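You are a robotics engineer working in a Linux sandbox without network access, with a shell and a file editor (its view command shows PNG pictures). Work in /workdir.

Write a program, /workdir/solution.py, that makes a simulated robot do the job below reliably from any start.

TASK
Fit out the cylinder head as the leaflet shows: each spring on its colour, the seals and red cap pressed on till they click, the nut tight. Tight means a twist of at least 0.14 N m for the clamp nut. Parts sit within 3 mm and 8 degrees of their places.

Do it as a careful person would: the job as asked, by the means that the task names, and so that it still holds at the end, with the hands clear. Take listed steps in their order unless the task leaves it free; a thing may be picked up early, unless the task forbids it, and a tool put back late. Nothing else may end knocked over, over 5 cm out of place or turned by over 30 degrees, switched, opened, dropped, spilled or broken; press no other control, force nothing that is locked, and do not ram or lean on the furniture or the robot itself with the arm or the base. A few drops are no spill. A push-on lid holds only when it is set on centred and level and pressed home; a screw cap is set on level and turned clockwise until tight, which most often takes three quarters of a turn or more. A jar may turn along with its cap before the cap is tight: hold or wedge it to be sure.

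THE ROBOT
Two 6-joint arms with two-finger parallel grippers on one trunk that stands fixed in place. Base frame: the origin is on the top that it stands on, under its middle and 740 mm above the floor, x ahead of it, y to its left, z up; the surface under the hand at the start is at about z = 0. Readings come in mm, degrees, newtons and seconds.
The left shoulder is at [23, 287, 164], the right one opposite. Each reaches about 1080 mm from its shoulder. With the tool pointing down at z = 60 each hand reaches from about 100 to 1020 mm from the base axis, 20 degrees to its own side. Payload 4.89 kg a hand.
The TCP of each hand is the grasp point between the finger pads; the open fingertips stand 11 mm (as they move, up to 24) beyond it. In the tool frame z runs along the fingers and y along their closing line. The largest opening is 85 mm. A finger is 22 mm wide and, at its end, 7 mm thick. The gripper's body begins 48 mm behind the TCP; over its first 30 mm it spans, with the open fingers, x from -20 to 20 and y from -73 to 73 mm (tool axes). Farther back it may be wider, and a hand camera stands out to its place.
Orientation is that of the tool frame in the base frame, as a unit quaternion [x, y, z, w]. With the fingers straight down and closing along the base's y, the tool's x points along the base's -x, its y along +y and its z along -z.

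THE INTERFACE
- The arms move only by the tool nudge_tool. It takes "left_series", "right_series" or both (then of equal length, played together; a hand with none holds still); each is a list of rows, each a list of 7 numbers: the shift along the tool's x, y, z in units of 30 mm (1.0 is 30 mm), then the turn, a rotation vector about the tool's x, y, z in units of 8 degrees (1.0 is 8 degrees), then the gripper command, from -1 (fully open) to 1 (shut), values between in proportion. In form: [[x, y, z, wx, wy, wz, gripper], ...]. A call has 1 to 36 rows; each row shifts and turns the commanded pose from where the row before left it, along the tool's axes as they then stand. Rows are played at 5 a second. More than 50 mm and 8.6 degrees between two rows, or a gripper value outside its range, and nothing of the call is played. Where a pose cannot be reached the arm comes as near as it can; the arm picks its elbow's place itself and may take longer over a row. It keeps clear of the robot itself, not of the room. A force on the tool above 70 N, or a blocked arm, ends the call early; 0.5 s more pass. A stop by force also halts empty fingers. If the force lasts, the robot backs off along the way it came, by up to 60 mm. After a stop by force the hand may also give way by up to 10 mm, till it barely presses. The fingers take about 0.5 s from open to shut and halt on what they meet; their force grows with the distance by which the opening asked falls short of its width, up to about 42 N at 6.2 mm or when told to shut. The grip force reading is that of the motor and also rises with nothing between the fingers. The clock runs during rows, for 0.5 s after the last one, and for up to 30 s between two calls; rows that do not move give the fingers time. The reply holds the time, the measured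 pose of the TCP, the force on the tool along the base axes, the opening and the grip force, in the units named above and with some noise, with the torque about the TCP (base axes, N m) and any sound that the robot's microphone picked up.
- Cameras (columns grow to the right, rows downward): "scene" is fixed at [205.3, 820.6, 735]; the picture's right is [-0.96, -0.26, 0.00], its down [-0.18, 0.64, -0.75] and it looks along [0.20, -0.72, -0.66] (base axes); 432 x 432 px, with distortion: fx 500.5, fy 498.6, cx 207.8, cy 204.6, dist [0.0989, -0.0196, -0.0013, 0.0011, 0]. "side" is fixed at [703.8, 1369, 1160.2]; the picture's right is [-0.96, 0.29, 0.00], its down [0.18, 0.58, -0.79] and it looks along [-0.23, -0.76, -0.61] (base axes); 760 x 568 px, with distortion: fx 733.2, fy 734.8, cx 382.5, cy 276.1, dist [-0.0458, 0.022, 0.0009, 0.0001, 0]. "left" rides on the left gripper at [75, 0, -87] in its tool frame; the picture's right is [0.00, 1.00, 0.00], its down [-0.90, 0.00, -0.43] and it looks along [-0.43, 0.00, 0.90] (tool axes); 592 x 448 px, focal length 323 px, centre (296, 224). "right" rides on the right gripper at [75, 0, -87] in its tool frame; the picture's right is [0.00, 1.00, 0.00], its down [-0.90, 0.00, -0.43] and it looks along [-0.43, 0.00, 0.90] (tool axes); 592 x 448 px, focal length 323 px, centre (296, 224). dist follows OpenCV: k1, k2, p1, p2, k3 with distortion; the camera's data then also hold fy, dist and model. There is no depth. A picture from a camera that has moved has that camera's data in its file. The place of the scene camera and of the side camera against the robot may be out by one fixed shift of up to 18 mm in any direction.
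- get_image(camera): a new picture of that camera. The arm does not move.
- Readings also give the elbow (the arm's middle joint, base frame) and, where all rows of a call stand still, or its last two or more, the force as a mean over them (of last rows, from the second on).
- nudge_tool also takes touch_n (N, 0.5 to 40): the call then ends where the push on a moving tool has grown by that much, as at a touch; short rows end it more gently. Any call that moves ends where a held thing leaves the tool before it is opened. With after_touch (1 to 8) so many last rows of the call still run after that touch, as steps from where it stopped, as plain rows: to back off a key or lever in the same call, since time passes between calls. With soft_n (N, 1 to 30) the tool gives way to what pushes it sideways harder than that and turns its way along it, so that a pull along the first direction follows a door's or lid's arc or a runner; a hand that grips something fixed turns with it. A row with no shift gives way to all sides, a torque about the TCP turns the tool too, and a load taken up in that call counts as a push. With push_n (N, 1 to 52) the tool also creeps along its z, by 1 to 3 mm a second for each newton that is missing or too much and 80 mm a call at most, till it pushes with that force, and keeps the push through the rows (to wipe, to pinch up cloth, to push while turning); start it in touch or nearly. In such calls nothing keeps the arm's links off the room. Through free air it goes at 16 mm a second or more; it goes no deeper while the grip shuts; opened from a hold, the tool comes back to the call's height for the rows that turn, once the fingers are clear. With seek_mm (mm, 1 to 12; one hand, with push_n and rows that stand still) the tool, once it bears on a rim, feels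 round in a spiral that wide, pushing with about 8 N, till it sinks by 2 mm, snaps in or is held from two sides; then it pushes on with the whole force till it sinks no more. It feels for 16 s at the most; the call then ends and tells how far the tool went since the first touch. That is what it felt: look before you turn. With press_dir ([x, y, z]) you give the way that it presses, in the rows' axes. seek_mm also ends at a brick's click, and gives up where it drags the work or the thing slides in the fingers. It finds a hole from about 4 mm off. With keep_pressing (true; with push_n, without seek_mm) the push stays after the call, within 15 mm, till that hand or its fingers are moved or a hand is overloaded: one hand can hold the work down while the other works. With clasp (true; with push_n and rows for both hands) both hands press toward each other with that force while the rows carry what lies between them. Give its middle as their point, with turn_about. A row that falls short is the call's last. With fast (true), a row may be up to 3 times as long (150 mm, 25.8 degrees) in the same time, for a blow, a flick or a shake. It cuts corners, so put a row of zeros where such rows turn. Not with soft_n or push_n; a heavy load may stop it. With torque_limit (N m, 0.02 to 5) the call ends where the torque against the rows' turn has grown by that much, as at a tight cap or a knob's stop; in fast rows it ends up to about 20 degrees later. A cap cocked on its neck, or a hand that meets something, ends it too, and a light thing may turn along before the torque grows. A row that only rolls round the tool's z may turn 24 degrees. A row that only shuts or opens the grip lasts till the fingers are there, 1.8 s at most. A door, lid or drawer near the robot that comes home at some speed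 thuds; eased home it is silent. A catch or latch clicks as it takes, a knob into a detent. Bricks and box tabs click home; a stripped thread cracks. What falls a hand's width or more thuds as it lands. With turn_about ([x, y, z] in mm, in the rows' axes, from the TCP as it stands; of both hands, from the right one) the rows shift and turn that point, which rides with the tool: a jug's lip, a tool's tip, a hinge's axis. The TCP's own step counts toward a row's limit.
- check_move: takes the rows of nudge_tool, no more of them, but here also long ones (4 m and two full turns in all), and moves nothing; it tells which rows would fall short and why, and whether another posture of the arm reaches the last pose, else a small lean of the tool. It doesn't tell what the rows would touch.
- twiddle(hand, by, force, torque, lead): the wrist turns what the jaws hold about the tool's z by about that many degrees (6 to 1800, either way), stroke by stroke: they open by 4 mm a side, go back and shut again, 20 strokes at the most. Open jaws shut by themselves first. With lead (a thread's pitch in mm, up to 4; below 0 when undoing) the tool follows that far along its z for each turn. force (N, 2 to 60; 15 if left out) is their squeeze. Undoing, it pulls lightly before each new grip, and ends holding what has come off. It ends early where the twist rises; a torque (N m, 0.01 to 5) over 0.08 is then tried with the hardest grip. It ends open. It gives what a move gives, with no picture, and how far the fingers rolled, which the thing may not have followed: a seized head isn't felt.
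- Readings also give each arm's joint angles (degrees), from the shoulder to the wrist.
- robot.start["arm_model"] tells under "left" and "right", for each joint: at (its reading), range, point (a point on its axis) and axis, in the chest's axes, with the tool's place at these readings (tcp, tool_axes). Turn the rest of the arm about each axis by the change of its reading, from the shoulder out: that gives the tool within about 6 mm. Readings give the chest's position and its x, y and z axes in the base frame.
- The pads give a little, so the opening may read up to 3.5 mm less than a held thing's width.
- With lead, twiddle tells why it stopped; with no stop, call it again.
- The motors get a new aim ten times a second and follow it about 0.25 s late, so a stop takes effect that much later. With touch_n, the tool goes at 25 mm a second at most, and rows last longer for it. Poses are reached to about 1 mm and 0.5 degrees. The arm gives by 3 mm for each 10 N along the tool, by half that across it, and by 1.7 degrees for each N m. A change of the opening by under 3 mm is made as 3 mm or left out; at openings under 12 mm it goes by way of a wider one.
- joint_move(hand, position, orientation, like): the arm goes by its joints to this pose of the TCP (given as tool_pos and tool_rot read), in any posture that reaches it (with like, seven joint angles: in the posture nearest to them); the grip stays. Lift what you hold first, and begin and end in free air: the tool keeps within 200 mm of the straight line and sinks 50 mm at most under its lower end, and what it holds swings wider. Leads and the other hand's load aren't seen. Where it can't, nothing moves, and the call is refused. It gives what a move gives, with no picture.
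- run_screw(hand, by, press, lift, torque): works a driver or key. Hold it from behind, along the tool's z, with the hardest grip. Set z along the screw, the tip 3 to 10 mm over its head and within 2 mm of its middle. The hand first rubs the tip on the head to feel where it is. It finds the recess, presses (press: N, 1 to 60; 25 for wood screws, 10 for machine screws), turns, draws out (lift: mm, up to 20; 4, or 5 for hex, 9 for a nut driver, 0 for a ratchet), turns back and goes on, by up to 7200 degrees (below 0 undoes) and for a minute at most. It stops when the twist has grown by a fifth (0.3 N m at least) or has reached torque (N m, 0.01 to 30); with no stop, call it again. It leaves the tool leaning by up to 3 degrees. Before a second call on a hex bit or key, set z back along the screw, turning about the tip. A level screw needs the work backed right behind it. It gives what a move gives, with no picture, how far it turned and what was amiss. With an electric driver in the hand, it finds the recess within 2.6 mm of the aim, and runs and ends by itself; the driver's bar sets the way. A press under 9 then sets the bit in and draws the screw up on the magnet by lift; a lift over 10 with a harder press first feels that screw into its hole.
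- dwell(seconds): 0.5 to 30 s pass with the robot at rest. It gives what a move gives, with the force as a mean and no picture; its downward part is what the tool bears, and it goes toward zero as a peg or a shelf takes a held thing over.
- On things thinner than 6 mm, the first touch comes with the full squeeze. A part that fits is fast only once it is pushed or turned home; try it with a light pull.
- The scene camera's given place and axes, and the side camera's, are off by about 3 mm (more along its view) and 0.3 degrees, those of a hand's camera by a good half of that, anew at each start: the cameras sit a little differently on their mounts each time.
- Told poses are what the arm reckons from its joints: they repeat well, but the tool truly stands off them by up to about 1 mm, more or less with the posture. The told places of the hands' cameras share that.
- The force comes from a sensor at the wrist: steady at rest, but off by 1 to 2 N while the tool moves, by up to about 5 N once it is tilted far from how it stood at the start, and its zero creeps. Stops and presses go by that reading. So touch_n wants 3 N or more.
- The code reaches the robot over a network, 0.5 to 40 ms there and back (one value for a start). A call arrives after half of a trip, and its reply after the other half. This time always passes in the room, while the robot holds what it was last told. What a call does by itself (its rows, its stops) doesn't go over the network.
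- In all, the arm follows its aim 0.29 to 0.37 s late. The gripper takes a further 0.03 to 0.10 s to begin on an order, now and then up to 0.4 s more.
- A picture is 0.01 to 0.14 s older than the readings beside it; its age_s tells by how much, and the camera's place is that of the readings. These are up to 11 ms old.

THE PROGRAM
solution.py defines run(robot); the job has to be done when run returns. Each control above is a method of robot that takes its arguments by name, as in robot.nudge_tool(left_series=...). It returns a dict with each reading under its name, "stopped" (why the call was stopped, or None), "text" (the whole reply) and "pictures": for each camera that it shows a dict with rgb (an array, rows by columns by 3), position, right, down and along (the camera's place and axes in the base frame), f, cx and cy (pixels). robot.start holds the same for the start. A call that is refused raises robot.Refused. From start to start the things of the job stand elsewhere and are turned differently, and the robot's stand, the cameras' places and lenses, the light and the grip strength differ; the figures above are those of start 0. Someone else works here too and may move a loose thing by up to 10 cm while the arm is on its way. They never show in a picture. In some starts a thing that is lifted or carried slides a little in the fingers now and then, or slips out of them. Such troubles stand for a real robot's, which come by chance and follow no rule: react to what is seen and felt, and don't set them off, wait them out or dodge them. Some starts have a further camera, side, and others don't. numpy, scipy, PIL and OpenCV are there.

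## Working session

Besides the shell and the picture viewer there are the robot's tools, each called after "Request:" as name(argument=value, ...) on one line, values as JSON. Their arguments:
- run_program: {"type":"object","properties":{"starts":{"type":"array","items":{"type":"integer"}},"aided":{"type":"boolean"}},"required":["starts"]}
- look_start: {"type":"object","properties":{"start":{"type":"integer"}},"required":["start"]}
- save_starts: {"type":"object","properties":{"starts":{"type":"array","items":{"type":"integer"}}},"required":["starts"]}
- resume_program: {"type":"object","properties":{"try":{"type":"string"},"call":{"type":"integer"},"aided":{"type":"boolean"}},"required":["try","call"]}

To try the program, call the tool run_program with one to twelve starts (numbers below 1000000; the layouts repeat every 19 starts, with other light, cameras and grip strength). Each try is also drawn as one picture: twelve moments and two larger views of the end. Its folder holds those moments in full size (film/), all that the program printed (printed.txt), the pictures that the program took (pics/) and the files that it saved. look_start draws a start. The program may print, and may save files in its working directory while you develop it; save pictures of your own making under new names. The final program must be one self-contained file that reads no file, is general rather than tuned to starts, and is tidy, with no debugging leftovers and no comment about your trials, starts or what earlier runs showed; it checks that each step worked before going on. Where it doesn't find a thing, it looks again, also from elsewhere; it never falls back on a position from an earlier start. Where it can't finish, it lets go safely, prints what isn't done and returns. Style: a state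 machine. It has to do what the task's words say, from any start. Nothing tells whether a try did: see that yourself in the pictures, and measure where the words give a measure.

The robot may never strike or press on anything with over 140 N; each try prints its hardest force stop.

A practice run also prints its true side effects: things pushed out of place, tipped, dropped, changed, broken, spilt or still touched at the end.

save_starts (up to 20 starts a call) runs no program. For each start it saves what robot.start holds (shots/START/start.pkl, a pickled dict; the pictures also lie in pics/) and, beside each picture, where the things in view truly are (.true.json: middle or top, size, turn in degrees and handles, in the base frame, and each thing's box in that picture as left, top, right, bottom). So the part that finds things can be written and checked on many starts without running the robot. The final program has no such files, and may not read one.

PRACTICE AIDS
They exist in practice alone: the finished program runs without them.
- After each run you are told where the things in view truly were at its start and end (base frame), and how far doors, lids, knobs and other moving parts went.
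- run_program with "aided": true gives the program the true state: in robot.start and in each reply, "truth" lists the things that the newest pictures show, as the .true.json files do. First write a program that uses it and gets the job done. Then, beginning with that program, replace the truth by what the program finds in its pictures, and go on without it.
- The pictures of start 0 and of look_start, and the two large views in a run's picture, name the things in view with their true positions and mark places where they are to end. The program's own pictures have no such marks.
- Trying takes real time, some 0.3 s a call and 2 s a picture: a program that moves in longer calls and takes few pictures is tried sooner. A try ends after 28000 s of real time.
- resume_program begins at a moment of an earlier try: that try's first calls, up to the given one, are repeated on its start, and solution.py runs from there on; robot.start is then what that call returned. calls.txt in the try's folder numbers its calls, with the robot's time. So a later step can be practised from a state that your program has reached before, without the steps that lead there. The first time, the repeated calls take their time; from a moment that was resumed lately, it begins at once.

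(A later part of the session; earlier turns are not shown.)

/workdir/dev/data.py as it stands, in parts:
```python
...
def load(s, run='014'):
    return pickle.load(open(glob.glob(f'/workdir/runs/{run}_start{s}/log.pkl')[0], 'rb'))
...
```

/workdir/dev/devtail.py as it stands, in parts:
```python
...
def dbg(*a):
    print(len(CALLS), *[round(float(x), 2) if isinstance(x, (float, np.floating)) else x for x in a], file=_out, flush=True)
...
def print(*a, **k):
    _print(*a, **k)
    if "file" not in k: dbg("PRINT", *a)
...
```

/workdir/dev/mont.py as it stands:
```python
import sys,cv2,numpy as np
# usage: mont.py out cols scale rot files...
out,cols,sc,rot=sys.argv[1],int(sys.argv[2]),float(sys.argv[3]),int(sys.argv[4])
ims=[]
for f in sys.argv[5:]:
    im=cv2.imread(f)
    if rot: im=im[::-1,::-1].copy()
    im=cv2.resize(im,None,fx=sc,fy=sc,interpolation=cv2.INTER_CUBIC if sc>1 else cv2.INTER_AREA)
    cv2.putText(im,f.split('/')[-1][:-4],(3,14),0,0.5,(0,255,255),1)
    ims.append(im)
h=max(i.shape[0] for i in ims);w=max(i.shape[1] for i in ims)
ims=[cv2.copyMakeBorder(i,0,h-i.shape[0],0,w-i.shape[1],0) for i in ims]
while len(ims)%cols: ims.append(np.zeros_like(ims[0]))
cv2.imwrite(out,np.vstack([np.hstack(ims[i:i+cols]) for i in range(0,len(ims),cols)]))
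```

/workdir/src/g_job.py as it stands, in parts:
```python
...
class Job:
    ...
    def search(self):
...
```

```bash
cd /workdir && f(){ awk -v a=$2 -v b=$3 '$1>=a && $1<=b' runs/019_start$1/dbg.txt | grep "in hand\|felt\|sought\| top \|gripped" | tr -s ' '| cut -c1-62 | tr '\n' '|'; echo; }; f 4 665 700; f 7 378 410; f 12 364 395; f 12 447 480; f 9 936 953; f 9 495 560; python - <<'EOF'
import re,glob,numpy as np
for d in sorted(glob.glob('/workdir/runs/019_start*')):
    z=[float(m[1]) for l in open(d+'/dbg.txt') for m in [re.search(r' top True \[\s*\S+\s+\S+\s+(\S+?)\s*\]',l)] if m]
    print(d[-7:],z)
EOF
grep "plan" runs/019_start11/dbg.txt | tail -1
```

```text
668 gripped [ 0.05 -0.03 0.34] 14.0 44.3 [ 0.6 -0.9 0.4]|669 in hand [-0.36 -0.96] 0.0 0.86 14.0|673 in hand [-2.37 -0.47] 0.0 0.94 14.0|681 felt [1.08 0.53 0.19] 0.01 [ 1.1 -0.4 -1.8] None|695 top True [-0.08 0.52 -0.6 ] 0.0|
380 gripped [ 0.12 -0.56 -0.63] 30.4 36.4 [0. 0.1 0.2]|381 in hand [ 0.22 -0.05] 0.0 0.6 30.4|386 in hand [-1.88 -0.07] 0.0 0.4 30.4|394 felt [0.64 0.52 0.02] 1.9 [ 0.3 -0.2 0.9] None|408 top True [ 0.4 -1.07 -0.06] 21.6|
366 gripped [-0.03 0.13 -0.23] 30.4 40.9 [-0.4 0. -1. ]|367 in hand [-0.71 -0.16] 0.0 0.6 30.4|371 in hand [-1.52 -0.06] 0.0 0.53 30.4|379 felt [ 0.6 -0.41 0.16] 2.3 [0.3 0.2 0.3] None|390 top True [0.6 0.28 0.34] 21.3|
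449 gripped [-0.46 0.25 0.43] 31.8 41.1 [ 0.1 -0.1 -1.1]|450 in hand [-0.02 0.2 ] 0.0 0.49 31.8|454 in hand [-2.83 -0.04] 0.0 0.46 31.8|462 felt [ 0.45 -0.35 0.26] 5.1 [ 0.1 0.6 -0.4] None|463 sought [-1.18 0.19 -0.2 ] 4.71 [ 0.9 0.3 -0.4]|477 top True [0.35 0.19 0.33] 16.4|
938 gripped [ 0.02 0.2 -0.03] 16.9 31.6 [-0.4 0.2 0.8]|939 in hand [-0.15 -0.1 ] 0.0 1.0 16.9|943 in hand [ 1.9 -0.07] 0.0 0.72 16.9|951 felt [-0.25 -0.32 0.21] 13.2 [-0.5 0.3 -0.1] None|952 sought [-0.87 -0.03 0.21] 7.2 [-0.8 0.6 1.8]|
502 gripped [-0.08 0.17 -0.37] 31.3 31.5 [ 0.5 -0.8 -0.3]|503 in hand [-0.54 0.36] 0.0 0.46 31.3|527 gripped [-0.48 -0.45 -0.03] 30.2 31.9 [ 0.5 -0.7 -0.6]|528 in hand [-1.1 -0.31] 0.0 0.65 30.2|532 in hand [-0.6 0.18] 0.0 0.64 30.2|540 felt [-0.06 0.49 0.12] 2.8 [ 0.9 -0.7 0.7] None|554 top True [ 0.76 -0.39 1.14] 21.2|
start10 [1.1, 1.0, 1.1, 1.2, -0.36, -0.06, -0.16, 0.14, -0.27, -0.47, -0.07, -0.27, -0.3, -0.8, 0.8]
start11 [0.9, 0.7, 0.8, -0.2, -0.06, 0.04, 0.14, 0.14, 0.03, 0.13, -0.07, 0.03, -0.6]
start12 [1.5, 1.3, 1.1, 1.4, 0.44, 0.34, 0.34, 0.64, 0.33, 0.33, 0.43, 0.43, -0.2, -0.5, 0.9]
start13 [20.3, 0.9, 0.4, 0.0, 0.14, 0.34, 0.34, 0.14, 0.03, 0.13, 0.03, -0.07, -0.7, -0.8, 0.6]
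_start4 [0.9, 1.0, 1.0, 1.0, 0.14, 0.14, 0.14, 0.24, 0.23, -0.07, -0.07, -0.17, -0.6, -0.8, 0.7]
_start5 [-0.7, 0.8]
_start6 [1.0, 0.8, 0.9, 0.7, -0.26, -0.06, -0.16, -0.06, -0.17, -0.37, -0.17, 0.03, -0.6, -0.7, 0.8]
_start7 [0.8, 0.7, 0.7, 1.0, -0.16, -0.06, -0.16, -0.06, -0.07, -0.27, -0.27, -0.27, -0.6, -1.1, -0.6]
_start8 [0.2, 0.2, 18.2, 0.4, 0.04, -0.06, -0.16, 0.14, -0.27, -0.97, -0.07, -0.17, -1.6, -1.7, -0.2]
_start9 [0.6, 0.9, 0.9, 0.6, -0.06, 0.84, 1.14, 1.04, 0.73, -0.27, 1.03, 6.83, -0.5, -0.8, 0.5]
827 plan [ 229.28 -415.02   89.59] Grasp(at=array([ 233.78, -417.67,   30.57,  329.59,  -25.  ]), opening=32.0)
```

```bash
cd /workdir && python - <<'EOF'
import pickle,numpy as np,json,glob
np.set_printoptions(precision=1,suppress=True,linewidth=200)
s=pickle.load(open('shots/6/start.pkl','rb'))
for side in('left','right'):
    m=s['arm_model'][side]
    print(side,np.array(m['at']),m['range'][:3],np.array(m['tcp']))
    print(np.c_[np.array(m['point']),np.array(m['axis'])*100])
T={}
for f in glob.glob('shots/6/pics/*.true.json'):
    d=json.load(open(f)); d=d if isinstance(d,list) else d.get('things',d)
    for t in d:
        if any(k in t['name'] for k in('leaf','carton','holder','stand','head','box')): T[t['name']]=(t.get('centre'),t.get('size'),t.get('yaw'))
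print(T)
EOF
sed -n '738,743p' runs/019_start6/calls.txt
```

```text
left [19.2 10.6  0.  87.3 97.9 90.  19.2] [[-170.0, 170.0], [-95.0, 112.0], [0.0, 0.0]] [550.7 107.1 122.1]
[[  60.   420.     0.     0.     0.  -100. ]
 [  14.6  289.7    0.    32.9   94.4    0. ]
 [  14.6  289.7    0.     0.     0.     0. ]
 [ 131.4  387.7  417.8   32.9   94.4    0. ]
 [ 498.1  259.9  364.1  -32.9  -94.4    0. ]
 [ 456.3  140.   364.1   94.4  -32.9   -0. ]
 [ 550.7  107.1  264.1    0.    -0.   100. ]]
right [-11.8   1.7   0.   96.   97.7  90.1 -11.8] [[-170.0, 170.0], [-95.0, 112.0], [0.0, 0.0]] [ 577.7 -391.7  130.6]
[[  60.  -420.     0.     0.     0.   100. ]
 [  88.2 -284.9    0.    20.4   97.9    0. ]
 [  88.2 -284.9    0.     0.     0.     0. ]
 [  73.7 -415.7  424.9   20.4   97.9    0. ]
 [ 453.9 -495.2  372.6  -20.4  -97.9    0. ]
 [ 479.9 -370.8  372.6  -97.9   20.4    0. ]
 [ 577.8 -391.5  272.6   -0.    -0.2 -100. ]]
{}
738 968.4 s nudge_tool
739 969.9 s nudge_tool
740 970.2 s check_move
741 972.6 s nudge_tool
742 973.8 s nudge_tool
743 975.3 s nudge_tool
```

```bash
cd /workdir && cat > solution.py <<'EOF'
def run(robot):
    s=robot.start
    print(s['text'][-900:])
    for c in ('scene','side','right'):
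        try: robot.get_image(camera=c)
        except Exception as e: print(e)
EOF
```

```text
(no output)
```

Request:
resume_program(try="runs/019_start6", call=741)

```text
start 6: the program ran to its end; ended at 973 s after 3 calls; force stops 0; side effects: none; picture: runs/020_start6/film.png
truly, at the start (base frame, mm): inlet spring middle [522.0, 37.0, 22.0], turned 14.0 degrees; valve retainer middle [311.0, 228.0, 6.0], turned 178.0 degrees; inlet spring middle [352.0, 63.0, 22.0], turned -118.0 degrees; valve retainer middle [484.0, 126.0, 6.0], turned -116.0 degrees; exhaust spring middle [486.0, 226.0, 22.0], turned -68.0 degrees; valve retainer middle [403.0, 154.0, 6.0], turned 27.0 degrees; exhaust spring middle [417.0, 39.0, 22.0], turned -78.0 degrees; valve retainer middle [244.0, 177.0, 6.0], turned 141.0 degrees; pencil injector middle [450.0, -290.0, 76.0], turned -90.0 degrees; injector clamp middle [272.0, -311.0, 5.0], turned 68.0 degrees; stem seal middle [256.0, -427.0, 8.0], turned 134.0 degrees; stem seal middle [311.0, -244.0, 8.0], turned -147.0 degrees; stem seal middle [517.0, -18.0, 8.0], turned -42.0 degrees; stem seal middle [376.0, -347.0, 8.0], turned -47.0 degrees; clamp nut middle [476.0, -231.0, 7.0], turned 104.0 degrees; injector cap middle [408.0, -265.0, 9.0], turned 34.0 degrees
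truly, at the end (base frame, mm): inlet spring middle [402.0, -65.0, 82.0], turned 40.0 degrees; valve retainer middle [402.0, -135.0, 104.0], turned -165.0 degrees; inlet spring middle [338.0, -65.0, 82.0], turned -91.0 degrees; valve retainer middle [402.0, -65.0, 104.0], turned -104.0 degrees; exhaust spring middle [338.0, -135.0, 82.0], turned -55.0 degrees; valve retainer middle [338.0, -65.0, 104.0], turned 43.0 degrees; exhaust spring middle [402.0, -135.0, 82.0], turned 2.0 degrees; valve retainer middle [338.0, -135.0, 104.0], turned 167.0 degrees; pencil injector middle [370.0, -100.0, 82.0], turned -82.0 degrees; injector clamp middle [340.0, -99.0, 115.0], turned -90.0 degrees; stem seal middle [338.0, -135.0, 77.0], turned -178.0 degrees; stem seal middle [338.0, -65.0, 77.0], turned 142.0 degrees; stem seal middle [402.0, -65.0, 77.0], turned -110.0 degrees; stem seal middle [402.0, -135.0, 77.0], turned -37.0 degrees; clamp nut middle [476.0, -231.0, 7.0], turned 104.0 degrees; injector cap middle [408.0, -265.0, 9.0], turned 34.0 degrees
pos: [430.4, 519.9, 340.2]
left_tool_rot: [0.002, 1.0, 0.0, 0.001]
left_wrist_force: [0.8, 1.4, -0.3]
left_ft_torque: [-0.19, 0.12, 0.02]
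left_opening: 85.3
left_grip_force: 0.0
left_joint angles: [-35.5, -18.2, 0.0, 106.1, 88.0, 89.9, -35.8]
left_elbow: [-43.9, 336.9, 568.1]
right_tool_pos: [580.6, -192.2, 137.2]
right_tool_rot: [-0.124, 0.922, -0.046, -0.364]
right_wrist_force: [-1.5, -2.1, -2.6]
right_ft_torque: [0.18, 0.1, -0.19]
right_opening: 85.3
right_grip_force: 0.1
right_joint angles: [11.1, 39.4, 0.0, 66.9, 63.3, 92.6, -3.2]
right_elbow: [324.0, -361.1, 492.0]
right joints allow a turn about the tool's z of: [170.0, -170.0]
the right wrist leant on something, up to 34 N
chest position: [-0.1, -0.2, 164.2]
chest axes: [[1.0, 0.0, 0.0], [0.0, 1.0, 0.0], [0.0, 0.0, 1.0]]
stops so far: 1
stopped in row 9 (right hand): the arm was blocked; the commanded pose is now the measured one
```

```bash
cd /workdir && ls runs/020_start6/pics/ | grep png; python dev/mont.py dev/v.png 2 0.9 0 $(ls runs/020_start6/pics/00[1-3]_s*.png); grep -l "leant" runs/019*/*.txt; cat shots/6/pics/000_scene.true.json | head -c 600
```

```text
797_scene.png
798_side.png
799_right.png
{"time_s": 0.0, "things": [{"name": "inlet spring", "centre": [522.0, 37.0, 22.0], "size": [31.0, 31.0, 44.0], "yaw": 14.0, "tilt": 0, "foot_top_z": [0.0, 44.0], "box": [204, 167, 216, 188]}, {"name": "valve retainer", "centre": [311.0, 228.0, 6.0], "size": [32.0, 32.0, 11.0], "yaw": 178.0, "tilt": 0, "foot_top_z": [0.0, 11.0], "box": [100, 170, 111, 178]}, {"name": "inlet spring", "centre": [352.0, 63.0, 22.0], "size": [31.0, 31.0, 44.0], "yaw": -118.0, "tilt": 0, "foot_top_z": [0.0, 44.0], "box": [139, 181, 153, 199]}, {"name": "valve retainer", "centre": [484.0, 126.0, 6.0], "size": [32.0, ls: cannot access 'runs/020_start6/pics/00[1-3]_s*.png': No such file or directory
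Traceback (most recent call last):
  File "/workdir/dev/mont.py", line 11, in <module>
    h=max(i.shape[0] for i in ims);w=max(i.shape[1] for i in ims)
ValueError: max() iterable argument is empty
```

View /workdir/dev/v.png

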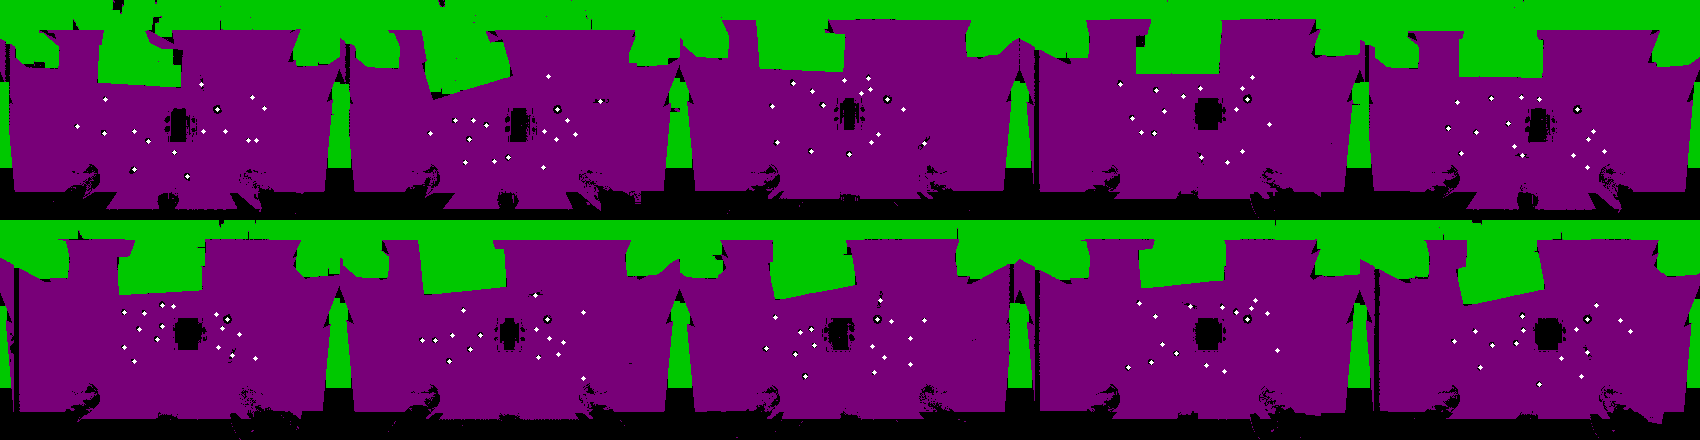

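```bash
cd /workdir && python dev/mont.py dev/v.png 2 0.85 0 runs/020_start6/pics/797_scene.png runs/020_start6/pics/798_side.png
```

```text
(no output)
```

View /workdir/dev/v.png

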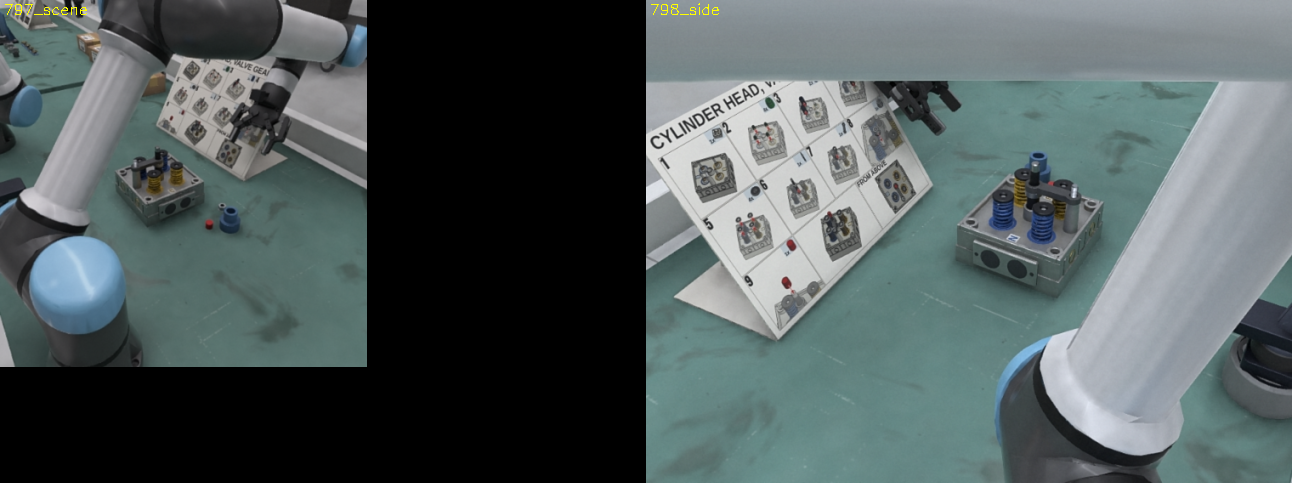

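```bash
cd /workdir && cat > solution.py <<'EOF'
def run(robot):
    s=robot.start
    f=open('o.txt','w')
    def show(r): print([l for l in r['text'].split('\n') if 'left' not in l and 'chest' not in l],file=f)
    show(s)
    rows=[[0,0,-1,0,0,0,1]]*4
    print(robot.check_move(right_series=rows)['text'][-500:],file=f)
    show(robot.nudge_tool(right_series=rows+[[0,0,0,0,0,0,1]]))
    f.close()
EOF
```

```text
(no output)
```

Request:
resume_program(try="runs/019_start11", call=843)

```text
start 11: the program ran to its end; ended at 1283 s after 2 calls; force stops 0; side effects: vh cap is still touched; picture: runs/021_start11/film.png
truly, at the start (base frame, mm): inlet spring middle [352.0, 171.0, 22.0], turned 146.0 degrees; valve retainer middle [419.0, 427.0, 6.0], turned 163.0 degrees; inlet spring middle [204.0, 237.0, 22.0], turned 171.0 degrees; valve retainer middle [341.0, 339.0, 6.0], turned 38.0 degrees; exhaust spring middle [238.0, 472.0, 22.0], turned -34.0 degrees; valve retainer middle [316.0, 246.0, 6.0], turned -54.0 degrees; exhaust spring middle [363.0, 486.0, 22.0], turned 77.0 degrees; valve retainer middle [424.0, 262.0, 6.0], turned -168.0 degrees; pencil injector middle [450.0, -190.0, 76.0], turned -90.0 degrees; injector clamp middle [322.0, -119.0, 5.0], turned 91.0 degrees; stem seal middle [237.0, -332.0, 8.0], turned 144.0 degrees; stem seal middle [350.0, -214.0, 8.0], turned -74.0 degrees; stem seal middle [196.0, -102.0, 8.0], turned -75.0 degrees; stem seal middle [444.0, -130.0, 8.0], turned 172.0 degrees; clamp nut middle [545.0, -234.0, 7.0], turned 19.0 degrees; injector cap middle [229.0, -415.0, 9.0], turned -70.0 degrees
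truly, at the end (base frame, mm): inlet spring middle [402.0, 36.0, 82.0], turned 171.0 degrees; valve retainer middle [402.0, -35.0, 104.0], turned 144.0 degrees; inlet spring middle [338.0, 35.0, 82.0], turned 165.0 degrees; valve retainer middle [338.0, 35.0, 104.0], turned 23.0 degrees; exhaust spring middle [338.0, -35.0, 82.0], turned -89.0 degrees; valve retainer middle [402.0, 36.0, 104.0], turned -48.0 degrees; exhaust spring middle [402.0, -35.0, 82.0], turned 42.0 degrees; valve retainer middle [338.0, -35.0, 104.0], turned -170.0 degrees; pencil injector middle [370.0, 1.0, 82.0], turned -101.0 degrees; injector clamp middle [322.0, -119.0, 5.0], turned 91.0 degrees; stem seal middle [402.0, -34.0, 77.0], turned 176.0 degrees; stem seal middle [337.0, 35.0, 77.0], turned -87.0 degrees; stem seal middle [338.0, -35.0, 77.0], turned -89.0 degrees; clamp nut middle [308.0, 0.0, 127.0], turned -30.0 degrees; injector cap middle [273.0, -440.0, 117.0], turned -70.0 degrees; parts carton middle [710.0, 680.0, 35.0], turned -93.0 degrees
```

```bash
cd /workdir && cat runs/021_start11/o.txt
```

```text
['t: 1281.4', 'right_tool_pos: [234.0, -417.2, 31.1]', 'right_tool_rot: [0.256, 0.941, 0.058, -0.212]', 'right_wrist_force: [-0.7, 0.0, -0.3]', 'right_ft_torque: [0.08, -0.09, -0.05]', 'right_opening: 17.5', 'right_grip_force: 39.3', 'right_joint angles: [-40.7, -19.1, 0.0, 153.4, 109.2, 94.4, -9.4]', 'right_elbow: [-41.0, -324.0, 565.9]', "right hand out of reach, approached as far as the arm can: row 1 (row 1: the arm would meet the robot's body; short by 10.0 mm and 0.0 degrees)", "right joints allow a turn about the tool's z of: [0.0, -160.0]"]
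every row is in reach
['t: 1283.1', 'right_tool_pos: [278.0, -443.0, 139.4]', 'right_tool_rot: [0.256, 0.942, 0.057, -0.21]', 'right_wrist_force: [-1.3, -0.2, -0.8]', 'right_ft_torque: [0.08, -0.14, -0.07]', 'right_opening: 17.5', 'right_grip_force: 38.2', 'right_joint angles: [-38.9, -22.9, 0.0, 136.1, 88.4, 93.6, -7.7]', 'right_elbow: [-63.9, -311.0, 556.0]', "right joints allow a turn about the tool's z of: [180.0, -160.0]"]
```

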